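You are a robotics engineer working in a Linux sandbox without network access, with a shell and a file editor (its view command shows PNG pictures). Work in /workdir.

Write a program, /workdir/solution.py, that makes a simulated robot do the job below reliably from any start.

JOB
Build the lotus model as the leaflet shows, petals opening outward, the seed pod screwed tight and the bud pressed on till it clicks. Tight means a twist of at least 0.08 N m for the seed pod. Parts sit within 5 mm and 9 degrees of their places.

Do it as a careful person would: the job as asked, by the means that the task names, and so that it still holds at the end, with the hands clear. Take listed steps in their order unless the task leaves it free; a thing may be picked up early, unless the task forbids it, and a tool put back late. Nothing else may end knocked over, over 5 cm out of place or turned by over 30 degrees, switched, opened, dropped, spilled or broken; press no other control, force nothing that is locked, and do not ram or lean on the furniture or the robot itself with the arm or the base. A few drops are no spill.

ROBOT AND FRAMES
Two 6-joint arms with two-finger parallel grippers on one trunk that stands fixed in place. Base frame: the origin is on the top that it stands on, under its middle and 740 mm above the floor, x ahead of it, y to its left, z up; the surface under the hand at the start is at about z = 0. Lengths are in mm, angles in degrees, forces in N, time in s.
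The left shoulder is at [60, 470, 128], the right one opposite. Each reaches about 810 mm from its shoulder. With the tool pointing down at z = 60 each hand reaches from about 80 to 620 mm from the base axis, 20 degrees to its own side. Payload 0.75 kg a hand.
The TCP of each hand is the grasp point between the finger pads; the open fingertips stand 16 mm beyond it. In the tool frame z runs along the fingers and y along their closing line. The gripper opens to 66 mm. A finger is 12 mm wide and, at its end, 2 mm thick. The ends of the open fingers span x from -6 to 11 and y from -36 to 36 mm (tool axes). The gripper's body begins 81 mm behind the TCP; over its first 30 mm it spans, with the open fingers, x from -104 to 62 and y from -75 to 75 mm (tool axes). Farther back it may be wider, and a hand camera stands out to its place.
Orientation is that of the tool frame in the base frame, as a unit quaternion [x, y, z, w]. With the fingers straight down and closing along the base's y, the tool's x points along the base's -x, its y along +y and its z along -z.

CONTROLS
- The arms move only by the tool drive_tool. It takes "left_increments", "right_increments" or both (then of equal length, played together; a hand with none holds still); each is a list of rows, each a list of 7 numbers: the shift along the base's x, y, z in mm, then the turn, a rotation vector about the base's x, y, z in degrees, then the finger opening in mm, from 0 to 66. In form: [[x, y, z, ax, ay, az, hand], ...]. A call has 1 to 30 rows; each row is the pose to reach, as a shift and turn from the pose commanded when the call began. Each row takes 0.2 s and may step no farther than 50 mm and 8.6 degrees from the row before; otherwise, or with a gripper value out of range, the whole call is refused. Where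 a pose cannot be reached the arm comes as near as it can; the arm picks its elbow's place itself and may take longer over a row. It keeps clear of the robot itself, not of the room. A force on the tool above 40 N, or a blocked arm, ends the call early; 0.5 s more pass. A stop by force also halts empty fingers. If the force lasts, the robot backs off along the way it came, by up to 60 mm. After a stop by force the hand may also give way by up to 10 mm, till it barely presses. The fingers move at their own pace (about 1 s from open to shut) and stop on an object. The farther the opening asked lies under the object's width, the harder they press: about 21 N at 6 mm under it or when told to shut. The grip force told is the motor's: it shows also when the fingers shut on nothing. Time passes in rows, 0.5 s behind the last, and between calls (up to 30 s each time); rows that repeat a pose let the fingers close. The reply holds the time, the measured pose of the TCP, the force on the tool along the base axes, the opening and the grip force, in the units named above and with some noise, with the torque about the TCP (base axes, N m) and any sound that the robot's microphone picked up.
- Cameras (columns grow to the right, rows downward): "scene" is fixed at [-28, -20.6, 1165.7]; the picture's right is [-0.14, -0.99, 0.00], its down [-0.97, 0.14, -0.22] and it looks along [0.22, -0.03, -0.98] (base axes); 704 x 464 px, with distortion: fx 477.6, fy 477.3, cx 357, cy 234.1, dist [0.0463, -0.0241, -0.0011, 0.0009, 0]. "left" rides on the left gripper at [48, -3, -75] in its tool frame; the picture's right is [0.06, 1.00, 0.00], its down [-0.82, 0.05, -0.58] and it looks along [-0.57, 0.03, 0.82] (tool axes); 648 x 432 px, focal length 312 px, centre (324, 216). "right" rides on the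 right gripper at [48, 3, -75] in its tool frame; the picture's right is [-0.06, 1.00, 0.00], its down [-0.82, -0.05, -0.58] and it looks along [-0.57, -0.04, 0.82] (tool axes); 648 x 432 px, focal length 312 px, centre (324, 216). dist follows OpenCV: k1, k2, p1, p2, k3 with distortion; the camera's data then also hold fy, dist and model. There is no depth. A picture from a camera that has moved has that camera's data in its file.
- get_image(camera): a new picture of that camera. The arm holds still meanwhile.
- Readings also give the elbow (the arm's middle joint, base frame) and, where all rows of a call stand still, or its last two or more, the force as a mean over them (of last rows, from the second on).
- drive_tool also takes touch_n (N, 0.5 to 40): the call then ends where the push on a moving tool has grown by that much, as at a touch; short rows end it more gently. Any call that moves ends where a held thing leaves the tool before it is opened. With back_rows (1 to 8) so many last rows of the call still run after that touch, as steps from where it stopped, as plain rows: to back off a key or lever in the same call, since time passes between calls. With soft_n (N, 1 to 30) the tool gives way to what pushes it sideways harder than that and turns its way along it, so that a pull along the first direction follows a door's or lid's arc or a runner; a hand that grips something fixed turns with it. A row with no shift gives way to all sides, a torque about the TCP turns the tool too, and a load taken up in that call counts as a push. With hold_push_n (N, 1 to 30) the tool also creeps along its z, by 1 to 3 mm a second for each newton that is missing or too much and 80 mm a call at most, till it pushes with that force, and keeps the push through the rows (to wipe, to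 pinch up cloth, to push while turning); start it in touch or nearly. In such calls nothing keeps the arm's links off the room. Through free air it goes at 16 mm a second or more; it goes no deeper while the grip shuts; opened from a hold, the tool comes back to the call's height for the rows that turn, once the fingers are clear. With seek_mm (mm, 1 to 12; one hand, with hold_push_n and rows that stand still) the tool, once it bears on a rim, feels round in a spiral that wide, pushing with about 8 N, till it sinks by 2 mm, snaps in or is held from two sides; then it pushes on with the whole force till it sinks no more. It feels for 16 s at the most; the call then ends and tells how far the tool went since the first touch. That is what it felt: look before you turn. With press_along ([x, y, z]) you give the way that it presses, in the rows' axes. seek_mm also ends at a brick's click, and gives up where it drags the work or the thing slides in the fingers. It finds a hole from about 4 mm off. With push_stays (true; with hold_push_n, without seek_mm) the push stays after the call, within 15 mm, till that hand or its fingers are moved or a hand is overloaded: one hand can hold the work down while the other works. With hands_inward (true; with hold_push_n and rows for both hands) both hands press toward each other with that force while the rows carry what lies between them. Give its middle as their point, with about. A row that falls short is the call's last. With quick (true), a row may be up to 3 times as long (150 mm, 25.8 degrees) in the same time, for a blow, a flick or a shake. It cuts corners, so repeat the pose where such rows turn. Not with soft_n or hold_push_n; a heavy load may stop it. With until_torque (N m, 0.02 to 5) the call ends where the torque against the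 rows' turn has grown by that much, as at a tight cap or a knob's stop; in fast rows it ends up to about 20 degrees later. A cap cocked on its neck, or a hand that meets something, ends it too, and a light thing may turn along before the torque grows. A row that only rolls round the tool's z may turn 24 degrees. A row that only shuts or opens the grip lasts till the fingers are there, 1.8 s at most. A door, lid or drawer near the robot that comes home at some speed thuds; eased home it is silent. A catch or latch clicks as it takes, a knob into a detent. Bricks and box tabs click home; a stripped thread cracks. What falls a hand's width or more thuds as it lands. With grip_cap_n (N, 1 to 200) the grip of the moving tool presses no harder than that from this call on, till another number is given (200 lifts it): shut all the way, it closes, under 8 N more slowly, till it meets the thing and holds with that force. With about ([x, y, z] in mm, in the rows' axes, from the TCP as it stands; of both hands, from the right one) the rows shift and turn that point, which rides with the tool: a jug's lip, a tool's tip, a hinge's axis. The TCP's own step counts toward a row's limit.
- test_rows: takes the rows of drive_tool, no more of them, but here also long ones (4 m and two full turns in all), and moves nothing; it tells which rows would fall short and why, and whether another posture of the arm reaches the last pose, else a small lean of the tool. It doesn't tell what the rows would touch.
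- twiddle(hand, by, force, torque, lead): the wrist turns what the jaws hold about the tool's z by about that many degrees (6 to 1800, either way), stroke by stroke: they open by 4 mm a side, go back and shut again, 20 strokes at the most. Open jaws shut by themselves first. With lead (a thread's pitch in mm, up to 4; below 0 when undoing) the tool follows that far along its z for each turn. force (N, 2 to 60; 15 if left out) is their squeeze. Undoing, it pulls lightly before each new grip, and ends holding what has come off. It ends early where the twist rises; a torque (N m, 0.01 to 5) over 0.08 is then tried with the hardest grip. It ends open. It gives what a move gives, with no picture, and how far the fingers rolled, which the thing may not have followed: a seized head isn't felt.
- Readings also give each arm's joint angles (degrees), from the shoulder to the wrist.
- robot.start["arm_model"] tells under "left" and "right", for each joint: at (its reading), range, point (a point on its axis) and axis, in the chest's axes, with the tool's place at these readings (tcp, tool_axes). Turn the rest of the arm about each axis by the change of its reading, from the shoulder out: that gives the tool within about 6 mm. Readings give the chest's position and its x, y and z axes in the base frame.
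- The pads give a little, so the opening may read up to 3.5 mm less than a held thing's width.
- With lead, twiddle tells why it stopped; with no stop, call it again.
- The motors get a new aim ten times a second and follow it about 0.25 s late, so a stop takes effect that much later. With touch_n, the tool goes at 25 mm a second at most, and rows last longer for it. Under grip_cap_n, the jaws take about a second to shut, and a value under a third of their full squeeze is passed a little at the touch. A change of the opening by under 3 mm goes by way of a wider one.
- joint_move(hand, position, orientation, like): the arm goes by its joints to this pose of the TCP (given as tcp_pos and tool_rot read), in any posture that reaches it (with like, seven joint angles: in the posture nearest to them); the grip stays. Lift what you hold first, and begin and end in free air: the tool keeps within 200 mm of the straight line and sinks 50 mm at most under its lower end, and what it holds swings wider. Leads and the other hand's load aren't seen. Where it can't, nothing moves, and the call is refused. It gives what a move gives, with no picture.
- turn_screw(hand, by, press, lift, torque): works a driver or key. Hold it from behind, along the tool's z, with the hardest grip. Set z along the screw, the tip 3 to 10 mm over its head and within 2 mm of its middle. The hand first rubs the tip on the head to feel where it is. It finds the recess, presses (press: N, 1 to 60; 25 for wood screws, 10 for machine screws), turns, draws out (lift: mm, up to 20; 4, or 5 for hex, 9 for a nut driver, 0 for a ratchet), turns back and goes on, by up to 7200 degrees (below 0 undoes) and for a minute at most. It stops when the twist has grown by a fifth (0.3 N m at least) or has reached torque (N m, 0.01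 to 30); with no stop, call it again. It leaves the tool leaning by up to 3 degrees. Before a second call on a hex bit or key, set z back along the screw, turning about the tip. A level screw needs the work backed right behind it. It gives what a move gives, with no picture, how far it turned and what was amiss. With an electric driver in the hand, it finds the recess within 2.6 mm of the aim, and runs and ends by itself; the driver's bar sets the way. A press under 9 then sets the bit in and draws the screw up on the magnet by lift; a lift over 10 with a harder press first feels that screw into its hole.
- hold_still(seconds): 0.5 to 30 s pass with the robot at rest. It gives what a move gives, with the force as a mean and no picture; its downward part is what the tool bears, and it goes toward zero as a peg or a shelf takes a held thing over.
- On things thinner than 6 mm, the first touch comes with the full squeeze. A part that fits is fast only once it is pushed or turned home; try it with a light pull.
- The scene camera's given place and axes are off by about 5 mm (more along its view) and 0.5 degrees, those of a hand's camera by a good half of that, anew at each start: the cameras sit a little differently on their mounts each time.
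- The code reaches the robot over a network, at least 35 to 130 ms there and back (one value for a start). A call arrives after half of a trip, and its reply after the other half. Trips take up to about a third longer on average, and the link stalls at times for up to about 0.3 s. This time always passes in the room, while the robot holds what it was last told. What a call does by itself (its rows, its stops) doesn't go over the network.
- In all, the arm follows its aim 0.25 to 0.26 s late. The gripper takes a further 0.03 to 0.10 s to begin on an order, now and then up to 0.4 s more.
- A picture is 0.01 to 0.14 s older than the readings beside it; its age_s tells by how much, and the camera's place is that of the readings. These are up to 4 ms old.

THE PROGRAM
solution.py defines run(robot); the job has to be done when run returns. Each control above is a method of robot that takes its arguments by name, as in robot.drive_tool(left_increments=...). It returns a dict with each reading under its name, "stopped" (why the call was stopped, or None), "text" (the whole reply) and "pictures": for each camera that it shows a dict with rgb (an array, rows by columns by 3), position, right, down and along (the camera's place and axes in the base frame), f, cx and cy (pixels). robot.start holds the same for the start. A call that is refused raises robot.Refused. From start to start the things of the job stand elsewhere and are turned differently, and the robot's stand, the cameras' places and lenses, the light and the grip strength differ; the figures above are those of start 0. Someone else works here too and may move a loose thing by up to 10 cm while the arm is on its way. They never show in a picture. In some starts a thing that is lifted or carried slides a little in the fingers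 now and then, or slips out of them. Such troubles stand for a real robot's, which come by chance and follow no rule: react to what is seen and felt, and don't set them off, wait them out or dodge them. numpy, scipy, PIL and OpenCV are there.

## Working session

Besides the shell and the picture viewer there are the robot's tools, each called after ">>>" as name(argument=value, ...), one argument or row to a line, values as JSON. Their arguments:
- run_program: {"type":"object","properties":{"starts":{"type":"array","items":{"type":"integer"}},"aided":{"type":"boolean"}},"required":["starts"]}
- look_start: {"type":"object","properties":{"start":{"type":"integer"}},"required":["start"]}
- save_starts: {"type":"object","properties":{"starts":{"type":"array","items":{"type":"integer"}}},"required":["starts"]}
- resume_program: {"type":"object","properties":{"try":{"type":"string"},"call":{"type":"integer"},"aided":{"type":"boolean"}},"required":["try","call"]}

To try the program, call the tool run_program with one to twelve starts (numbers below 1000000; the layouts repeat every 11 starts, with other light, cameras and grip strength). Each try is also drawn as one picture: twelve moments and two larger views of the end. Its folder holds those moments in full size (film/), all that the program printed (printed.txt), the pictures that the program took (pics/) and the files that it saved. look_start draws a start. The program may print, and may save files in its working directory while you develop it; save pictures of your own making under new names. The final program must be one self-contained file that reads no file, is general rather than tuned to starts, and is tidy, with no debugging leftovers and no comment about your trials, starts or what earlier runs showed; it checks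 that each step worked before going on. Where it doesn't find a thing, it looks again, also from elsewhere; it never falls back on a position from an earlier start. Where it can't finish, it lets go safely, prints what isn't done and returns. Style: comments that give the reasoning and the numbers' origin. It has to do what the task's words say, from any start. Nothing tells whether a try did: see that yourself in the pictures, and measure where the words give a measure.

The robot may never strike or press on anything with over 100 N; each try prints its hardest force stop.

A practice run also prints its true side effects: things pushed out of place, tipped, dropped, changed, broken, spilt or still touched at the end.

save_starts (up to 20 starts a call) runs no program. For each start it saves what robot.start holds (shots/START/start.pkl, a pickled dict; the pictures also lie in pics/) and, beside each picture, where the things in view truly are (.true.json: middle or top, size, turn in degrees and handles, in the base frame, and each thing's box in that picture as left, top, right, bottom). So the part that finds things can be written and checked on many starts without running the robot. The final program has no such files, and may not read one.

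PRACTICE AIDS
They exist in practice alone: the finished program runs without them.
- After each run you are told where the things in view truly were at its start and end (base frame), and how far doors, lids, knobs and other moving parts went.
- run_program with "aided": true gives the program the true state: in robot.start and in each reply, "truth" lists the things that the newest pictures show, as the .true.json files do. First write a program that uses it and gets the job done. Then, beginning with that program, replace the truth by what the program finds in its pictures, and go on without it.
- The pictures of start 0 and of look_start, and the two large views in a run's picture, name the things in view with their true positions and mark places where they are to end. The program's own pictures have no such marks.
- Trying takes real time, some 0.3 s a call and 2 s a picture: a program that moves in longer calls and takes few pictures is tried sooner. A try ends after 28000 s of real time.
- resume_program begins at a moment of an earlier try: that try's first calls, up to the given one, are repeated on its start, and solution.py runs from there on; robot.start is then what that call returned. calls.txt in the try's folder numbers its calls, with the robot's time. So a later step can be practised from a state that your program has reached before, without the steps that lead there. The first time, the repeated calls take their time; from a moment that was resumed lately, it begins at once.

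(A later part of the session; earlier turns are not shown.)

```bash
cd /workdir && ls && wc -l src/*
```

```text
build.py
dev.py
exp
pics
runs
shots
solution.py
src
start0
v
    27 src/00_head.py
    84 src/10_geometry.py
   314 src/20_arm.py
   213 src/30_calib.py
   114 src/40_shape.py
   102 src/45_parts.py
   231 src/50_seeing.py
   179 src/55_finding.py
   251 src/60_room.py
    93 src/70_grasps.py
   195 src/75_plan.py
   396 src/80_hands.py
   243 src/90_job.py
  2442 total
```

```bash
cd /workdir && cat src/00_head.py src/10_geometry.py src/20_arm.py
```

```text
"""Builds the lotus model with two soft arms.

Lengths are in mm and angles in degrees.  A pose is a 4x4 matrix in the base frame.
"""
import collections
import contextlib
import functools
import itertools
import math

import cv2
import numpy as np
from scipy import ndimage, sparse
from scipy.sparse.csgraph import dijkstra
from scipy.spatial import cKDTree
from scipy.spatial.distance import cdist
from scipy.spatial.transform import Rotation

cv2.setNumThreads(1)
RAD = math.pi / 180
HANDS = ("left", "right")
X, Y, Z = np.eye(3)


class Failed(Exception):
    """A step did not work; the caller looks again or gives the step up."""


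# ---------------------------------------------------------------- geometry

def pose(at=(0, 0, 0), rot=None):
    out = np.eye(4)
    out[:3, 3] = at
    if rot is not None:
        out[:3, :3] = rot
    return out


def spin(vector):
    """Rotation matrix of a rotation vector in degrees."""
    return cv2.Rodrigues(np.asarray(vector, float) * RAD)[0]


def turn_of(rot):
    """Rotation vector, in degrees, of a rotation matrix."""
    return Rotation.from_matrix(rot).as_rotvec(degrees=True)


def turned(axis, angle):
    return pose(rot=spin(np.asarray(axis) * angle))


def inverse(frame):
    return pose(-frame[:3, :3].T @ frame[:3, 3], frame[:3, :3].T)


def apply(frame, points):
    return np.asarray(points) @ frame[:3, :3].T + frame[:3, 3]


def shifted(frame, by):
    return pose(frame[:3, 3] + by, frame[:3, :3])


def nudged(frame, twist):
    """The frame shifted by twist[:3] and turned about its own origin by twist[3:] (base axes)."""
    return pose(frame[:3, 3] + twist[:3], spin(twist[3:]) @ frame[:3, :3])


def turned_about(frame, point, twist):
    """The frame shifted by twist[:3] and turned about the point by twist[3:]."""
    return nudged(pose(point), twist) @ shifted(frame, -np.asarray(point))


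def twist_between(start, end):
    return np.r_[end[:3, 3] - start[:3, 3], turn_of(end[:3, :3] @ start[:3, :3].T)]


def norm(vector):
    return float(np.linalg.norm(vector))


def unit(vector):
    return vector / np.maximum(np.linalg.norm(vector, axis=-1, keepdims=True), 1e-9)


def wrap(angle, period=360.0):
    return (angle + period / 2) % period - period / 2


def ramp(value, start, end):
    return np.clip((value - start) / (end - start), 0, 1)


def heading(vector):
    return math.degrees(math.atan2(vector[1], vector[0]))


def angle_between(a, b):
    return math.degrees(math.acos(np.clip(unit(a) @ unit(b), -1, 1)))


def flat(angle):
    """Level unit vector with this heading."""
    return np.array([math.cos(angle * RAD), math.sin(angle * RAD), 0.0])


def hand_pose(at, yaw, pitch=0.0, roll=0.0):
    """Tool pose whose camera looks along the heading yaw; pitch 0 has the fingers straight down."""
    return pose(at, spin(Z * yaw) @ spin(Y * (180 - pitch)) @ spin(Z * roll))


# ---------------------------------------------------------------- the arms

# Link sizes, as robot.start["arm_model"] gives them: the upper arm is cranked forward.
CRANK, UPPER, FOREARM, HAND = 59.55, 300.0, 300.0, 199.75
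# Joints are counted right-handed here; the left arm reads three of them mirrored.
READ_SIGNS = {"left": np.array([-1, 1, 1, -1, 1, -1]), "right": np.ones(6)}
READ_SLOTS = [0, 1, 3, 4, 5, 6]
# The arm model's ranges less a margin for sag and offsets.  The elbow is kept from full stretch, where
# the arm sways for long, and the wrist from straight, where its two rolls spin round.
LOWEST = np.array([-170, -98, 24, -165, 15, -165])
HIGHEST = np.array([170, 66, 172, 165, 120, 165])
# Fitted to the readings of some thousand moves, in degrees: each joint's sag per N m of the arm's weight, half the
# width of its friction band (bare, and per N m), and the scatter of a small move.
SAG = np.array([0, 0.135, 0.07, 0.3, 0.27, 0])
FRICTION, LOADED_FRICTION = np.array([0.15, 0.52, 0.38, 0.09, 0.2, 0.19]), np.array([0, 0.066, 0, 0.15, 0, 0])
SCATTER = np.array([0.09, 0.16, 0.12, 0.09, 0.11, 0.11])
ROW_MM, ROW_DEG = 42.0, 7.6       # a row may step 50 mm and 8.6 degrees; friction adds to it


def about_axis(index, angles):
    c, s = np.cos(angles * RAD), np.sin(angles * RAD)
    i, j = (index + 1) % 3, (index + 2) % 3
    out = np.zeros(np.shape(angles) + (3, 3))
    out[..., index, index] = 1
    out[..., i, i] = out[..., j, j] = c
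    out[..., j, i], out[..., i, j] = s, -s
    return out


def chain(shoulder, joints):
    """Tool poses, joint axes and points on those axes, for joint angles of shape (..., 6)."""
    joints = np.asarray(joints, float)
    rot = np.eye(3)
    at = np.broadcast_to(shoulder, joints.shape[:-1] + (3,))
    links = ((2, (0, 0, 0)), (1, (CRANK, 0, UPPER)), (1, (0, 0, FOREARM)),
             (2, (0, 0, 0)), (1, (0, 0, 0)), (2, (0, 0, HAND)))
    axes, points = [], []
    for k, (axis, link) in enumerate(links):
        rot = rot @ about_axis(axis, joints[..., k])
        axes.append(rot[..., axis])
        points.append(at)
        at = at + rot @ np.array(link, float)
    tool = np.zeros(joints.shape[:-1] + (4, 4))
    tool[..., :3, :3], tool[..., :3, 3], tool[..., 3, 3] = rot, at, 1
    return tool, np.stack(axes, -2), np.stack(points, -2)


def unchain(shoulder, tools):
    """Joint angles for tool poses of shape (..., 4, 4), elbow up and wrist bent forward; NaN out of reach."""
    x, y, z = np.moveaxis(tools[..., :3, 3] - HAND * tools[..., :3, 2] - shoulder, -1, 0)
    upper, crank = math.hypot(CRANK, UPPER), math.atan2(CRANK, UPPER)
    bend = (x * x + y * y + z * z - upper ** 2 - FOREARM ** 2) / (2 * upper * FOREARM)
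    bend = np.arccos(np.where(abs(bend) < 1, bend, np.nan))
    lean = np.arctan2(np.hypot(x, y), z) - np.arctan2(FOREARM * np.sin(bend), upper + FOREARM * np.cos(bend))
    swing = np.arctan2(y, x)
    rest = np.swapaxes(about_axis(2, swing / RAD) @ about_axis(1, (lean + bend) / RAD), -1, -2) @ tools[..., :3, :3]
    return np.stack([swing, lean - crank, bend + crank, np.arctan2(rest[..., 1, 2], rest[..., 0, 2]),
                     np.arccos(np.clip(rest[..., 2, 2], -1, 1)), np.arctan2(rest[..., 2, 1], -rest[..., 2, 0])], -1) / RAD


def within_range(joints, give=0.0):
    return np.all((joints > LOWEST - give) & (joints < HIGHEST + give), axis=-1)


def strain(joints):
    """A cost for postures near a joint's limit, infinite beyond it."""
    near = ramp(np.minimum(joints - LOWEST, HIGHEST - joints), np.array([20, 20, 26, 25, 21, 25]), 0)
    return np.where(within_range(joints), (near ** 2) @ [2, 2, 3, 2, 3, 2] + ramp(abs(joints[..., 3]), 80, 170), np.inf)


class Arm:
    """One arm: where it truly is, and how to get it to a place in spite of friction.

    The readings are off by a fixed angle in each joint and a slight tilt of the arm's foot.
    Calibration fills in `offsets`, `foot` and `mount`; all poses in and out are then true ones.
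    """

    def __init__(self, link, name):
        self.link, self.name = link, name
        self.side = 1 if name == "left" else -1
        start = link.robot.start
        self.shoulder = np.add(start["arm_model"][name]["point"][1], start["chest position"]).round()
        self.offsets = np.zeros(6)
        self.foot = np.eye(4)
        self.mount = np.eye(4)             # correction to the camera's given place, in the tool frame
        self.white = None                  # the table's colour to its camera
        self.gap = min(66.0, start[name + "_opening"])
        self.extra_friction = np.zeros(6)  # learnt on the way
        self.read(start)
        self.forget_aim()

    def read(self, reply):
        """The TCP's place is read finer than the joint angles, so the joints are fitted to it."""
        coarse = np.array(reply[self.name + "_joint angles"])[READ_SLOTS] * READ_SIGNS[self.name]
        tool, axes, points = chain(self.shoulder, coarse)
        told = pose(reply[self.name + "_tcp_pos"], Rotation.from_quat(reply[self.name + "_tool_rot"]).as_matrix())
        weight = np.r_[[1 / 0.12] * 3, [1 / 0.06] * 3]
        jacobian = np.c_[np.cross(axes, tool[:3, 3] - points) * RAD, axes].T * weight[:, None]
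        self.joints = coarse + np.linalg.solve(jacobian.T @ jacobian + np.eye(6) / 0.04 ** 2,
                                               jacobian.T @ (weight * twist_between(tool, told)))
        self.opening = reply[self.name + "_opening"]

    @property
    def tool(self):
        return self.tool_at(self.joints)

    def place(self, view=None):
        """The tool's pose, now or when the picture was taken."""
        return view.tools[self] if view else self.tool

    def tool_at(self, joints):
        return self.foot @ chain(self.shoulder, joints + self.offsets)[0]

    def joints_for(self, tools):
        return unchain(self.shoulder, inverse(self.foot) @ tools) - self.offsets

    def weight(self, joints):
        """The torque, in N m, that the weights of upper arm, forearm and hand (13, 12 and 10 N) put on each joint."""
        tool, axes, points = chain(self.shoulder, joints)
        middles = np.array([points[1:3].mean(0), points[[2, 4]].mean(0), apply(tool, (-15, 0, -115))])
        borne = np.array([13, 12, 10]) * (np.arange(6)[:, None] <= [1, 2, 5])
        return np.einsum("jm,jmi,ji->j", borne, np.cross(middles - points[:, None], -Z), axes) / 1000

    def sag(self, joints):
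        return SAG * self.weight(joints)

    def friction(self, joints):
        return FRICTION + LOADED_FRICTION * abs(self.weight(joints)) + self.extra_friction

    def pull(self):
        """How far each motor's aim lies beyond its joint."""
        return self.aim + self.sag(self.joints) - self.joints

    def forget_aim(self):
        """After a stop or a call that moves by itself, the aim is about where the arm is."""
        self.aim, self.doubt = self.joints - self.sag(self.joints), 1.0

    def learn(self, start, aims):
        """Corrects the reckoned aim and the friction by a share of what a free move missed; most of a miss is chance."""
        expected = start
        for aim in aims:
            middle, band = aim + self.sag(aim), self.friction(aim)
            expected = np.clip(expected, middle - band, middle + band)
        miss, pull = self.joints - expected, (middle - expected) / band
        self.aim, self.doubt = self.aim + max(0.22, self.doubt) * miss, 0.6 * self.doubt
        change = np.sign(pull) * (abs(pull) > 0.85) * np.clip(miss, -0.3, 0.3)
        self.extra_friction = np.clip(self.extra_friction - 0.05 * change, -FRICTION / 2, FRICTION)

    def aims_along(self, path, gain=6.0):
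        """Aims that lead each joint by its friction band in the direction in which it has to move."""
        band = self.friction(self.joints)
        pull, before, aims = np.clip(self.pull(), -band, band), self.joints, []
        for joints in path:
            band = self.friction(joints)
            pull = np.clip(pull + gain * (joints - before), -band, band)
            aims.append(joints + pull - self.sag(joints))
            before = joints
        return aims

    def rows(self, aims):
        """drive_tool rows for these aims, with more rows put in where a step is too long."""
        fine, before = [], self.aim
        for aim in aims:
            step = twist_between(*chain(self.shoulder, [before, aim])[0])
            count = max(1, math.ceil(max(norm(step[:3]) / 48, norm(step[3:]) / 8.3)))
            fine += [before + (aim - before) * k / count for k in range(1, count + 1)]
            before = aim
        return fine

    def paced(self, path, speed=1.0, start=None):
        """Resamples a path of joint angles into rows that speed up and slow down gently."""
        path = np.vstack([self.joints if start is None else start, *path])
        dense = np.vstack([np.linspace(a, b, 2 + int(np.abs(b - a).max() / 2))[1:] for a, b in zip(path, path[1:])])
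        dense = np.vstack([path[:1], dense])
        tools = chain(self.shoulder, dense)[0]
        turns = Rotation.from_matrix(tools[1:, :3, :3] @ tools[:-1, :3, :3].transpose(0, 2, 1)).magnitude() / RAD
        steps = np.max([np.linalg.norm(np.diff(tools[:, :3, 3], axis=0), axis=1) / ROW_MM, turns / ROW_DEG,
                        np.abs(np.diff(dense, axis=0)).max(1) / 10], axis=0) / speed
        along = np.r_[0, np.cumsum(steps + 1e-9)]
        count = math.ceil(along[-1] + 1.5)
        pace = np.minimum(np.minimum(np.arange(count) + 1, count - np.arange(count)) * 0.45 - 0.2, 1)
        while pace.sum() < along[-1]:
            pace = np.insert(pace, len(pace) // 2, 1)
        stops = np.cumsum(pace) / pace.sum() * along[-1]
        return list(np.stack([np.interp(stops, along, dense[:, k]) for k in range(6)], 1))

    def line(self, start, end):
        """Joint angles along a straight move of the TCP from the joints `start`; None if out of range."""
        first = self.tool_at(start)
        twist = twist_between(first, end)
        count = 1 + int(max(norm(twist[:3]) / 7, norm(twist[3:]) / 6))
        path = self.joints_for(np.array([nudged(first, twist * k / count) for k in range(1, count + 1)]))
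        smooth = abs(np.diff(np.vstack([start, path]), axis=0)).max() < 35
        return list(path) if smooth and within_range(path, give=4).all() else None

    def follow(self, path, speed=1.0, rest=0, **options):
        aims = self.aims_along(self.paced(path, speed))
        return self.link.drive({self: aims + aims[-1:] * rest}, **options)

    def slide(self, *tools, speed=0.3, **options):
        """Moves the TCP straight from pose to pose."""
        path = [self.joints]
        for tool in tools:
            leg = self.line(path[-1], tool)
            if leg is None:
                raise Failed("the %s arm can't reach that far" % self.name)
            path += leg
        return self.follow(path[1:], speed, **options)

    def lean_on(self, tool):
        """Adds to the aim what is missing to a pose.  Repeated, it presses ever harder on what blocks the way,
        by some 1.4 N for each mm added, and straight on it: whatever drifts aside is brought back."""
        missing = self.joints_for(tool) - self.joints
        if not abs(missing).max() < 8:
            raise Failed("the %s arm is at the end of its range" % self.name)
        return self.link.drive({self: [self.aim + missing * k / 3 for k in (1, 2, 3)]}, free=False)

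    def miss(self, goal, point, slack):
        """How far `point` (tool frame) is from its goal, in units of the slack: sideways, up (mm) and turn."""
        weight = 1 / np.repeat(slack, (2, 1, 3))
        return weight * twist_between(self.tool @ pose(point), goal @ pose(point)), weight

    def trim(self, goal, point, slack, **options):
        """One small move toward a pose.

        Every joint that moves lands a little off, so only the set of joints that promises the
        smallest error is moved, which mostly leaves the stiff-running shoulder alone.
        """
        error, weight = self.miss(goal, point, slack)
        _, axes, points = chain(self.shoulder, self.joints + self.offsets)
        jacobian = np.c_[np.cross(axes, apply(self.tool, point) - points) * RAD, axes].T * weight[:, None]
        noise = ((jacobian * SCATTER) ** 2).sum(0)
        best, least = None, np.inf
        for chosen in np.array(list(itertools.product((False, True), repeat=6)))[1:]:
            part = jacobian[:, chosen]
            step = np.linalg.solve(part.T @ part + 0.05 * np.eye(chosen.sum()), part.T @ error)
            cost = norm(error - part @ step) ** 2 + 0.7 * noise[chosen].sum()
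            if cost < least:
                best, least = np.zeros(6), cost
                best[chosen] = step
        if not within_range(self.joints + best, give=5):
            raise Failed("the %s arm is at the end of its range" % self.name)
        aim = self.aims_along([self.joints + best], gain=12.0)[0]
        return self.link.drive({self: [(self.aim + aim) / 2, aim]}, **options)

    def settle(self, goal, point, slack, tries):
        """Trims the pose till `point` is within the slack; tells how many slacks are left."""
        for attempt in range(tries + 1):
            error = self.miss(goal, point, slack)[0]
            left = max(norm(error[:2]), abs(error[2]), norm(error[3:]))
            if left < 1 or attempt == tries:
                return left
            self.trim(goal, point, slack)

    def relax(self, gap=None, **options):
        """Takes the aim back to where the arm is, so that it neither presses nor creeps on; then moves the fingers."""
        self.link.drive({self: [self.joints - self.sag(self.joints)]}, free=False)
        if gap is not None:
            self.grip(gap, **options)

    def grip(self, gap, **options):
        """Moves only the fingers; such a row lasts till they are there."""
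        self.gap = float(np.clip(gap, 0, 66))
        return self.link.drive({self: [self.aim] * 2}, free=False, **options)


class Link:
    """The calls to the robot; keeps both arms' readings and aims up to date."""

    def __init__(self, robot):
        self.robot, self.heard = robot, ""
        self.arms = [Arm(self, name) for name in HANDS]

    def call(self, control, **arguments):
        try:
            reply = getattr(self.robot, control)(**arguments)
        except self.robot.Refused as refusal:
            raise Failed("a call was refused (%s)" % refusal) from refusal
        self.heard += str(reply.get("heard", ""))
        for arm in self.arms:
            if arm.name + "_tcp_pos" in reply:
                arm.read(reply)
        return reply

    def drive(self, moves, free=True, may_stop=False, **options):
        """Plays aims, given per arm.  `free`: nothing is touched, so the move tells about aim and friction."""
        while any(len(aims) for aims in moves.values()):
            moves = {arm: arm.rows(aims) for arm, aims in moves.items()}
            count = max(len(aims) for aims in moves.values())
            count = math.ceil(count / math.ceil(count / 21))        # 21 rows turn less than half a turn
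            played = {arm: (aims + (aims[-1:] or [arm.aim]) * count)[:count] for arm, aims in moves.items()}
            moves = {arm: aims[count:] for arm, aims in moves.items()}
            starts, arguments = {arm: arm.joints for arm in moves}, {}
            for arm, aims in played.items():
                first, *tools = chain(arm.shoulder, [arm.aim] + aims)[0]
                arguments[arm.name + "_increments"] = [[*twist_between(first, tool).tolist(), arm.gap] for tool in tools]
            reply = self.call("drive_tool", **arguments, **options)
            cut = reply["stopped"] or any("out of reach" in key for key in reply)
            for arm, aims in played.items():
                arm.aim = aims[-1]
                if cut:
                    arm.forget_aim()
                elif free:
                    arm.learn(starts[arm], aims)
            if cut and not may_stop:
                raise Failed("a move was cut short (%s)" % (reply["stopped"] or "out of reach"))
            if cut:
                break
        return reply

    def look(self, arm):
        return View(arm, self.call("get_image", camera=arm.name)["pictures"][arm.name])
```

```bash
cd /workdir && cat src/30_calib.py src/40_shape.py src/45_parts.py
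```

```text
# ---------------------------------------------------------------- pictures and calibration

class View:
    """A hand camera's picture.  Its true pose follows the arm's calibration."""

    def __init__(self, arm, picture):
        self.arm, self.joints = arm, arm.joints.copy()
        self.hands = {each: (each.joints.copy(), each.opening) for each in arm.link.arms}
        self.white = None
        self.shift = np.zeros(3)           # how far things seem displaced in it, against the other arm's pictures
        self.rgb = np.ascontiguousarray(picture["rgb"], np.uint8)
        axes = np.array([picture["right"], picture["down"], picture["along"]], float).T
        self.told = pose(picture["position"], Rotation.from_matrix(axes).as_matrix())
        self.f = picture["f"]
        self.centre = np.array([picture["cx"], picture["cy"]]) - 0.5      # pixel centres lie on whole numbers
        self.locate()

    def locate(self):
        self.tools = {arm: arm.tool_at(joints) for arm, (joints, _) in self.hands.items()}
        self.tool = self.tools[self.arm]
        in_tool = inverse(chain(self.arm.shoulder, self.joints)[0]) @ self.told
        mount = self.arm.mount
        self.camera = self.tool @ pose(in_tool[:3, 3] + mount[:3, 3], mount[:3, :3] @ in_tool[:3, :3])
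        self.eye = self.camera[:3, 3]

    def project(self, points):
        local = (np.asarray(points) - self.camera[:3, 3]) @ self.camera[:3, :3]
        depth = np.maximum(local[..., 2:], 1e-3)
        return self.f * local[..., :2] / depth + self.centre

    def rays(self, pixels):
        pixels = np.asarray(pixels, float)
        local = np.concatenate([(pixels - self.centre) / self.f, np.ones(pixels.shape[:-1] + (1,))], -1)
        return unit(local @ self.camera[:3, :3].T)

    def frames(self, points, border=3):
        """Which of the points fall inside the picture."""
        pixels = self.project(points)
        return np.all((pixels > border) & (pixels < np.array(self.rgb.shape[1::-1]) - 1 - border), axis=-1)

    def sample(self, pixels):
        pixels = np.asarray(pixels, np.float32)
        return cv2.remap(self.rgb, pixels[..., 0], pixels[..., 1], cv2.INTER_LINEAR, borderMode=cv2.BORDER_REPLICATE)


def feature_tracks(views):
    """SIFT features followed through the views, as (view index, track index, pixel) arrays."""
    sift = cv2.SIFT_create(800, contrastThreshold=0.025, enable_precise_upscale=True)
    found = []
    for view in views:
        same = np.array([other.rgb.max(2) for other in views if other.arm is view.arm])
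        fingers = cv2.dilate((np.percentile(same, 75, axis=0) < 85).astype(np.uint8), np.ones((11, 11), np.uint8))
        keys, codes = sift.detectAndCompute(cv2.cvtColor(view.rgb, cv2.COLOR_RGB2GRAY), 1 - fingers)
        codes = np.zeros((0, 128), np.float32) if codes is None else np.sqrt(codes / codes.sum(1, keepdims=True))
        found.append((np.array([key.pt for key in keys]).reshape(-1, 2), codes))
    parent = {}

    def root(node):
        while parent.setdefault(node, node) != node:
            parent[node] = parent[parent[node]]
            node = parent[node]
        return node

    for i, j in itertools.combinations(range(len(views)), 2):
        (pixels_i, codes_i), (pixels_j, codes_j) = found[i], found[j]
        if min(len(codes_i), len(codes_j)) < 20:
            continue
        distance = 2 - 2 * codes_i @ codes_j.T
        rows, nearest = np.arange(len(codes_i)), distance.argmin(1)
        best = distance[rows, nearest]
        mutual = distance.argmin(0)[nearest] == rows
        distance[rows, nearest] = 9
        a = rows[mutual & (best < 0.55 * distance.min(1))]
        b = nearest[a]
        # The readings are good to some degrees, which rules out gross mismatches.
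        ray_a, ray_b = views[i].rays(pixels_i[a]), views[j].rays(pixels_j[b])
        line = views[j].camera[:3, 3] - views[i].camera[:3, 3]
        plausible = np.abs(unit(np.cross(ray_a, ray_b)) @ line) < 55
        a, b = a[plausible], b[plausible]
        if len(a) < 16:
            continue
        _, inliers = cv2.findFundamentalMat(pixels_i[a], pixels_j[b], cv2.FM_RANSAC, 1.0, 0.99, 300)
        if inliers is not None and inliers.sum() >= 12:
            for m, n in zip(a[inliers.ravel() > 0], b[inliers.ravel() > 0]):
                parent[root((i, m))] = root((j, n))
    groups = {}
    for node in list(parent):
        groups.setdefault(root(node), []).append(node)
    tracks = []
    for nodes in groups.values():
        seen = [i for i, _ in nodes]
        nodes = [(i, m) for i, m in nodes if seen.count(i) == 1]
        if len(nodes) >= 3:
            tracks.append(nodes)
    if len(tracks) < 80:
        raise Failed("too few features to calibrate on")
    return (np.array([i for nodes in tracks for i, _ in nodes]),
            np.array([k for k, nodes in enumerate(tracks) for _ in nodes]),
            np.array([found[i][0][m] for nodes in tracks for i, m in nodes]))


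def crossing(eyes, rays, track, weight):
    """The point nearest to each track's rays, and how well they fix it."""
    across = (np.eye(3) - rays[:, :, None] * rays[:, None, :]) * weight[:, None, None]
    normal, target = np.zeros((track.max() + 1, 3, 3)), np.zeros((track.max() + 1, 3))
    np.add.at(normal, track, across)
    np.add.at(target, track, np.einsum("nij,nj->ni", across, eyes))
    return np.linalg.solve(normal + 1e-9 * np.eye(3), target[..., None])[..., 0], np.linalg.eigvalsh(normal)[:, 0]


# Expected size of an arm's errors: six joint offsets, the foot's shift and tilt, the camera's shift and turn.
ARM_SPREAD = np.r_[0.8, 0.8, 0.8, 2, 2, 3, [0.5] * 3, 0.4, 0.4, [2.5] * 3, [0.3] * 3]
VIEW_SPREAD = np.r_[[0.18] * 3, [0.03] * 3]      # what is left over in a single view


def arm_effects(view):
    """How the camera's pose (shift, turn) changes with each of the arm's errors."""
    arm, eye = view.arm, view.camera[:3, 3]
    _, axes, points = chain(arm.shoulder, view.joints + arm.offsets)
    tool_axes, none = view.tool[:3, :3].T, np.zeros((3, 3))
    tilt = np.eye(3)[:2]
    return np.vstack([np.c_[np.cross(axes, eye - points) * RAD, axes], np.c_[np.eye(3), none],
                      np.c_[np.cross(tilt, eye - arm.shoulder) * RAD, tilt],
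                      np.c_[tool_axes, none], np.c_[none, tool_axes]]).T


def calibrate(arms, views):
    """Bundle adjustment in which the cameras' poses hang on the arms' errors.  Returns the 3D features."""
    which, track, pixels = feature_tracks(views)
    count, size = len(views), len(ARM_SPREAD)
    errors, leftover = np.zeros(2 * size), np.zeros((count, 6))
    f, centre = views[0].f, views[0].centre
    for tolerance in (25, 12, 6, 3, 2, 1.2, 0.8, 0.6, 0.5, 0.5):
        cameras = np.array([nudged(view.camera, rest) for view, rest in zip(views, leftover)])
        eyes, axes = cameras[which, :3, 3], cameras[which, :3, :3]
        rays = unit(np.einsum("nij,nj->ni", axes, np.c_[(pixels - centre) / f, np.ones(len(pixels))]))
        good = np.ones(len(track), bool)
        for _ in range(2):
            points, firmness = crossing(eyes, rays, track, good + 1e-3)
            offset = points[track] - eyes
            local = np.einsum("nij,ni->nj", axes, offset)
            depth = np.maximum(local[:, 2:], 1)
            miss = f * local[:, :2] / depth + centre - pixels
            good = (firmness[track] > 0.03) & (depth[:, 0] > 60) & (np.linalg.norm(miss, axis=1) < 5 * tolerance)
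        good &= np.bincount(track, good)[track] >= 3
        weight = good / 0.35 / np.sqrt(1 + (miss ** 2).sum(1) / tolerance ** 2) / max(1, tolerance / 2)
        lens = np.zeros((len(miss), 2, 3))
        lens[:, 0, 0] = lens[:, 1, 1] = f / depth[:, 0]
        lens[:, :, 2] = -f * local[:, :2] / depth ** 2
        by_point = np.einsum("nab,ncb->nac", lens, axes) * weight[:, None, None]
        by_camera = np.concatenate([-by_point, np.cross(by_point, offset[:, None]) * RAD], 2)
        rows, shape = np.arange(len(miss) + 1), 2 * len(miss)
        cam = sparse.bsr_matrix((by_camera, which, rows), shape=(shape, 6 * count)).tocsr()
        pnt = sparse.bsr_matrix((by_point, track, rows), shape=(shape, 3 * len(points))).tocsr()
        blocks = np.tile(1e-6 * np.eye(3), (len(points), 1, 1))
        np.add.at(blocks, track, by_point.transpose(0, 2, 1) @ by_point)
        loose = sparse.bsr_matrix((np.linalg.inv(blocks), np.arange(len(points)), np.arange(len(points) + 1)))
        residual, mixed = (miss * weight[:, None]).ravel(), cam.T @ pnt
        normal = (cam.T @ cam - mixed @ loose @ mixed.T).toarray()          # the features are solved out
        slope = cam.T @ residual - mixed @ (loose @ (pnt.T @ residual))
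        effects = np.zeros((count, 6, 2 * size))
        for k, view in enumerate(views):
            first = arms.index(view.arm) * size
            effects[k, :, first:first + size] = arm_effects(view)
        effects = np.c_[effects.reshape(6 * count, -1), np.eye(6 * count)]
        prior = 1 / np.r_[ARM_SPREAD, ARM_SPREAD, np.tile(VIEW_SPREAD, count)] ** 2
        step = -np.linalg.solve(effects.T @ normal @ effects + np.diag(prior),
                                effects.T @ slope + prior * np.r_[errors, leftover.ravel()])
        errors += step[:2 * size]
        leftover += step[2 * size:].reshape(-1, 6)
        for arm, own in zip(arms, errors.reshape(2, -1)):
            arm.offsets = own[:6].copy()
            arm.foot = pose(arm.shoulder + own[6:9], spin([*own[9:11], 0])) @ pose(-arm.shoulder)
            arm.mount = pose(own[11:14], spin(own[14:]))
        for view in views:
            view.locate()
    if np.median(np.linalg.norm(miss[good], axis=1)) > 0.6 or good.sum() < 300:
        raise Failed("the calibration does not fit the pictures")
    DEBUG('calib', errors=errors.reshape(2, -1), leftover=leftover.std(0), n=int(good.sum()), px=float(np.median(np.linalg.norm(miss[good], axis=1))), per=np.bincount(which, good).astype(int))
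    return points[(np.bincount(track, good) >= 3) & (firmness > 0.1)]


# The survey, for the left arm and mirrored for the right: TCP, yaw, pitch, roll.  The views cover the
# table twice over and turn every wrist joint well, with the leaflet's print in most of them.
SURVEY = [((280, 450, 260), 105, 0, 0), ((390, 430, 280), 125, 0, 0),
          ((340, 470, 290), 0, -16, 0), ((430, 450, 270), 40, 12, 0), ((410, 420, 300), -30, 15, 15),
          ((470, 340, 270), -115, 5, 0), ((300, 330, 250), -55, 22, -20), ((270, 230, 250), 65, -5, 0),
          ((140, 230, 290), -5, -12, 0), ((260, 250, 300), -12, -4, 0), ((380, 200, 290), -12, 8, 0),
          ((360, 130, 240), -80, -3, 0), ((300, 60, 240), 30, 10, 0), ((240, 20, 240), 0, -3, 0),
          ((210, 150, 250), -90, 0, 0), ((250, 130, 230), -15, 40, 25), ((340, 130, 230), -30, 25, -25)]
HOME = ((300, 460, 300), 0, 0, 0)


def mirrored(arm, at, yaw, pitch, roll):
    return hand_pose(np.multiply(at, [1, arm.side, 1]), yaw * arm.side, pitch, roll * arm.side)


def survey(link):
    """Each arm in turn photographs its half of the table, while the other waits at its side."""
    moves = {}
    for arm in link.arms:
        home = arm.joints_for(mirrored(arm, *HOME))
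        drawn_in = np.r_[arm.joints[0], home[1:5], arm.joints[5]]       # up and back before it swings
        moves[arm] = arm.aims_along(arm.paced([drawn_in, home]))
    link.drive(moves)
    views = []
    for arm in link.arms:
        for place in SURVEY:
            arm.follow([arm.joints_for(mirrored(arm, *place))], rest=2)
            views.append(link.look(arm))
        arm.follow([arm.joints_for(mirrored(arm, *HOME))])
    return views


# ---------------------------------------------------------------- shapes and their outlines

def lathe(profile, sides=32, at=(0, 0), squash=1.0):
    """Rings of a turned piece, from its (radius, height) profile, bottom first."""
    radius, height = np.array(profile, float).T
    around = np.arange(sides) * 2 * math.pi / sides
    return np.stack([at[0] + np.outer(radius, np.cos(around)), at[1] + squash * np.outer(radius, np.sin(around)),
                     np.outer(height, np.ones(sides))], -1)


def prism(levels):
    """Rings of a piece whose cuts are rectangles, given as (z, x from, x to, y from, y to), bottom first."""
    rings = np.array([[(x1, y0, z), (x1, y1, z), (x0, y1, z), (x0, y0, z)] for z, x0, x1, y0, y1 in levels], float)
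    return capped(rings)


def capped(rings):
    return np.concatenate([rings[:1] * 0 + rings[0].mean(0), rings, rings[-1:] * 0 + rings[-1].mean(0)])


class Shape:
    """A part's surface as stacks of rings, with the outlines of its holes as marks."""

    def __init__(self, pieces, marks=(), back=None, blocky=False):
        self.marks = [np.asarray(mark, float) for mark in marks]
        self.blocks = (np.min(pieces, (1, 2)), np.max(pieces, (1, 2))) if blocky else None      # each piece's corners
        corners, ends, sides, first = [], [], [], 0
        for rings in pieces:
            after = np.roll(rings, -1, 1)
            corners.append(np.stack([rings[:-1], after[:-1], after[1:], rings[1:]], 2).reshape(-1, 4, 3))
            face = first + np.arange(len(corners[-1])).reshape(len(rings) - 1, -1)
            first += face.size
            ends += [np.stack([rings[1:-1], after[1:-1]], 2), np.stack([rings[:-1], rings[1:]], 2)]
            sides += [np.stack([face[:-1], face[1:]], 2), np.stack([np.roll(face, 1, 1), face], 2)]
        self.corners = np.concatenate(corners)
        self.middles = self.corners.mean(1)
        self.normals = unit(np.cross(self.corners[:, 2] - self.corners[:, 0], self.corners[:, 3] - self.corners[:, 1]))
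        self.ends = np.concatenate([part.reshape(-1, 2, 3) for part in ends])
        self.sides = np.concatenate([part.reshape(-1, 2) for part in sides])
        self.bisectors = unit(self.normals[self.sides].sum(1))
        self.sharp = np.einsum("ni,ni->n", *self.normals[self.sides.T]) < 0.5
        # On a thin part the edges of the back face hardly show beside the rim, so they are left out.
        area = np.linalg.norm(np.cross(*(self.corners[:, 2:] - self.corners[:, :2]).transpose(1, 0, 2)), axis=1)
        self.sides = np.take_along_axis(self.sides, np.argsort(area[self.sides], 1), 1)
        self.faint = self.sharp & (self.normals[self.sides[:, 1]] @ (np.zeros(3) if back is None else back) > 0.3)
        self.centre = (self.corners.min((0, 1)) + self.corners.max((0, 1))) / 2
        self.half = self.corners.max((0, 1)) - self.centre
        self.radius = np.linalg.norm(self.corners - self.centre, axis=2).max()

    def facing(self, eye):
        return np.einsum("ni,ni->n", self.normals, eye - self.middles) > 0

    def hides(self, eye, points):
        """Which of the points lie behind this shape, seen from the eye (all in the shape's frame)."""
        quads = self.corners[self.facing(eye)] - eye
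        rays, hidden = (points - eye).astype(np.float32), np.zeros(len(points), bool)
        for a, b, c in ((quads[:, 0], quads[:, 1], quads[:, 2]), (quads[:, 0], quads[:, 2], quads[:, 3])):
            walls = np.stack([np.cross(b, a), np.cross(c, b), np.cross(a, c)]).astype(np.float32)
            volume = np.einsum("ni,ni->n", walls[0], c)
            share = rays @ walls.transpose(0, 2, 1)
            hidden |= ((share.min(0) >= 0) & (share.sum(0) > volume) & (volume > 1e-3)).any(1)
        return hidden

    def outline(self, eye, spacing):
        """Points on the lines that show from the eye, each with the direction that leads off the part.

        Their kind is 0 for the contour, 1 for a sharp edge within it and 2 for the rim of a hole.
        """
        front = self.facing(eye)[self.sides]
        chosen = ((front[:, 0] != front[:, 1]) | (self.sharp & front[:, 0])) & ~(self.faint & front[:, 0])
        ends, outward, kind = [self.ends[chosen]], [self.bisectors[chosen]], [front[chosen].all(1).astype(int)]
        for mark in self.marks:
            if unit(eye - mark[0])[2] > 0.25:
                ends.append(np.stack([mark, np.roll(mark, -1, 0)], 1))
                outward.append(mark.mean(0) - ends[-1].mean(1))
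                kind.append(np.full(len(mark), 2))
        ends, outward, kind = np.concatenate(ends), np.concatenate(outward), np.concatenate(kind)
        across = np.cross(ends[:, 1] - ends[:, 0], unit(ends.mean(1) - eye))
        length = np.linalg.norm(across, axis=1)
        along = np.cumsum(length)
        stops = np.arange(spacing / 2, along[-1], spacing)
        edge = np.searchsorted(along, stops)
        share = ((along[edge] - stops) / length[edge])[:, None]
        points = ends[edge, 0] * share + ends[edge, 1] * (1 - share)
        across = unit(across[edge])
        across *= np.sign(np.einsum("ni,ni->n", across, outward[edge]))[:, None]
        shown = ~self.hides(eye, points + 0.35 * across + 1.5 * unit(eye - points))
        return points[shown], across[shown], kind[edge][shown]

    def probes(self):
        """Some thirty points spread over the surface."""
        points = self.skin(self.radius / 6)[0]
        return points[::max(1, len(points) // 30)]

    def tree(self):
        return cKDTree(self.skin(max(2.0, self.radius / 45))[0])

    @functools.lru_cache(None)
    def skin(self, spacing):
        """Points all over the surface, about that far apart, and their normals."""
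        points, normals = [], []
        for quad, normal in zip(self.corners, self.normals):
            a, b = (np.linspace(0, 1, 2 + int(max(norm(quad[i] - quad[j]), norm(quad[k] - quad[m])) * 2 / spacing))
                    for i, j, k, m in ((0, 1, 2, 3), (0, 3, 1, 2)))
            a, b = a[:, None, None], b[None, :, None]
            points.append(((quad[0] * (1 - a) + quad[1] * a) * (1 - b) + (quad[3] * (1 - a) + quad[2] * a) * b).reshape(-1, 3))
            normals.append(np.tile(normal, (len(points[-1]), 1)))
        points, normals = np.concatenate(points), np.concatenate(normals)
        kept = np.unique(np.round(points / spacing), axis=0, return_index=True)[1]
        return points[kept], normals[kept]


# ---------------------------------------------------------------- the parts
# All sizes are measured on the parts in close pictures.  A part's origin is the middle of its foot,
# and its z points up when it sits in the model.

def circle(at, radius, sides, z):
    return lathe([(radius, z)], sides, at)[0]


def block(x, y, deep, wide, bottom, top):
    return prism([(z, x - deep / 2, x + deep / 2, y - wide / 2, y + wide / 2) for z in (bottom, top)])


def slot_frame(radius, angle):
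    return turned(Z, angle) @ pose((radius, 0, HUB_TOP))


BASE_TOP = 26.0
HOLES = {"stem": (-30.0, 12.0), "leaf": (33.8, -45.8), "stalk": (79.0, 24.0)}
HUB_TOP, POST_TOP, STUD_TOP, STALK_SHOULDER, STALK_TOP = 93.6, 107.7, 115.6, 135.0, 143.0
SLOTS = {"large": [slot_frame(27.53, 30 + 60 * k) for k in range(6)],
         "small": [slot_frame(17.82, 60 * k) for k in range(6)]}
SLOT_MOUTH = np.array([(2.72, -5.22, 0), (2.72, 5.22, 0), (-2.72, 5.22, 0), (-2.72, -5.22, 0)])


class Blade:
    """A petal: a cupped blade on a flat tab.  The blade leans toward +x, its hollow side facing -x."""
    STATIONS = np.array([0, .1, .2, .3, .4, .5, .6, .7, .8, .88, .95, 1])
    THICK, TAB_THICK, TAB_WIDE = 2.4, 3.4, 8.85

    def __init__(self, tab, knee, length, lean, cup, half_widths):
        self.tab, self.cup, self.half_widths = tab, cup, half_widths
        self.share = np.linspace(0, 1, 101)
        self.lean = np.polyval(lean, self.share - 0.5) * RAD
        steps = np.stack([np.sin(self.lean), 0 * self.lean, np.cos(self.lean)], 1) * length / 100
        self.spine = [knee[0], 0, knee[1]] + np.cumsum(steps, 0) - steps

    def cut(self, share, across):
        """Points of the hollow face at this share of the length (across: -1 to 1), and its normal there."""
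        k = int(round(share * 100))
        normal = np.array([-math.cos(self.lean[k]), 0, math.sin(self.lean[k])])
        y = np.asarray(across, float) * np.interp(share, self.STATIONS, self.half_widths)
        return self.spine[k] + np.outer(y, Y) + np.outer(np.polyval(self.cup, share - 0.5) * y ** 2, normal), normal

    def shape(self):
        cuts = [self.cut(share, np.linspace(-1, 1, 7)) for share in self.STATIONS]
        rings = np.array([np.vstack([face - normal * self.THICK, face[::-1]]) for face, normal in cuts])
        tab = [(z, -self.TAB_THICK / 2, self.TAB_THICK / 2, -self.TAB_WIDE / 2, self.TAB_WIDE / 2) for z in (0, self.tab)]
        return Shape([prism(tab), capped(rings)], back=X)


BLADES = {"large": Blade(16.5, (-1.26, 16.1), 78.2, (-11.7, -33.8, 54.5), (0.0021, 0.0142),
                         (4.8, 10.35, 15.5, 20.1, 23.5, 25.25, 24.95, 22.35, 17.6, 12.2, 6.2, 0.3)),
          "small": Blade(16.5, (-0.96, 15.8), 65.3, (-9.9, -30.1, 25.9), (0.0013, 0.0145),
                         (5.3, 8.35, 11.3, 13.9, 15.8, 16.65, 16.3, 14.55, 11.45, 7.95, 4.1, 0.3))}

SHAPES = {
    "base": Shape([lathe([(0, 0), (100, 0), (100, 23.6), (97.6, BASE_TOP), (0, BASE_TOP)], 64, squash=0.76)],
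                  [circle(HOLES["stem"], 9.76, 6, BASE_TOP), circle(HOLES["leaf"], 5.5, 16, BASE_TOP),
                   circle(HOLES["stalk"], 6.7, 16, BASE_TOP)]),
    "leaf": Shape([lathe([(0, 0), (3.9, 0), (3.9, 43), (44.4, 49.2), (44.4, 50.9), (8.66, 46.5), (8.66, 58.1),
                          (7.5, 61.6), (4.3, 65.1), (0, 66.2)], 40)], back=-Z),
    "stem": Shape([lathe([(0, 0), (7.9, 0), (7.9, 21.8), (0, 21.8)], 6),
                   lathe([(6.2, 21.8), (6.2, 79.6), (29.3, 79.6), (32.9, 83.2), (32.9, 92.7), (31.9, HUB_TOP), (7.9, HUB_TOP),
                          (7.9, 106.7), (6.9, POST_TOP), (2.75, POST_TOP), (2.75, 114.8), (1.9, STUD_TOP), (0, STUD_TOP)], 40)],
                  [apply(slot, SLOT_MOUTH) for slots in SLOTS.values() for slot in slots]),
    "ring": Shape([lathe([(8.4, 0), (12.2, 0), (12.2, 12.3), (17.8, 23.7), (15.8, 23.7), (11.7, 14.3), (8.4, 14.3), (8.4, 0)], 24)]),
    "pod": Shape([lathe([(0, 0), (9.65, 0), (9.65, 8), (15.85, 20.8), (15.85, 30.6), (14.75, 31.7), (0, 31.7)], 24)]),
    "stalk": Shape([lathe([(0, 0), (4.9, 0), (4.9, STALK_SHOULDER), (2.95, STALK_SHOULDER), (2.95, 142), (1.95, STALK_TOP),
                           (0, STALK_TOP)], 16)]),
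    "bud": Shape([lathe([(0, 0), (8.45, 0), (8.45, 9.1), (14, 15.1), (16.6, 25.5), (16.5, 32), (14.6, 38.1), (12.5, 44.1),
                         (8.7, 50.1), (5.1, 55.1), (0, 60.4)], 24)]),
    "large": BLADES["large"].shape(), "small": BLADES["small"].shape(),
    # The trays carry two slotted rails and blocks with a hole; the leaflet leans back by 30 degrees.
    "left tray": Shape([block(0, 0, 220, 300, 0, 8), block(-85, 41.5, 24, 188, 8, 24), block(15, 41.5, 24, 188, 8, 24),
                        block(60.5, -112, 32, 32, 8, 30)], blocky=True),
    "right tray": Shape([block(0, 0, 220, 300, 0, 8), block(-70, -55, 24, 156, 8, 24), block(15, -55, 24, 156, 8, 24),
                         block(62, 98, 32, 32, 8, 30), block(88, -20, 32, 32, 8, 30)], blocky=True),
    "leaflet": Shape([prism([(0, 0, 190, -210, 210), (267, 154, 157, -210, 210)])]),
    # The robot's own fixed parts: the room round an arm's foot that test_rows keeps a hand out of, and the camera's pole.
    "foot": Shape([lathe([(0, 0), (108, 0), (113, 35), (114, 85), (57, 87), (57, 152), (0, 152)], 24)]),
    "pole": Shape([lathe([(0, 0), (58, 0), (58, 25), (40, 45), (40, 700), (0, 700)], 12)])}


NAMES = {"base": "base", "leaf": "leaf", "stem": "flower stem", "ring": "stamen ring", "pod": "seed pod", "large": "large petal",
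         "small": "small petal", "stalk": "bud stalk", "bud": "bud"}
FINGERTIPS = np.array([3.0, 0, 12])        # the middle of the patch that holds, in the tool frame


def finger_cut(z):
    """A finger's cut at this height in the tool frame: x from, x to, how far its pad falls back, its thickness."""
    back = 16 - z
    return -2 - 0.32 * back, 8.2 + 0.28 * back, 0.09 * back, np.interp(back, (0, 24, 46, 68, 82), (1.7, 10, 17.5, 21, 24))


@functools.lru_cache(None)
def fingers(opening):
    """The two fingers in the tool frame: they taper to 10 x 1.7 mm, and their pads toe in by 5 degrees."""
    cuts = [(z, *finger_cut(z)) for z in (-66, -52, -30, -8, 16)]
    rings = prism([(z, low, high, opening / 2 + pad, opening / 2 + pad + thick) for z, low, high, pad, thick in cuts])
    return Shape([rings, (rings * [1, -1, 1])[:, ::-1]])
```

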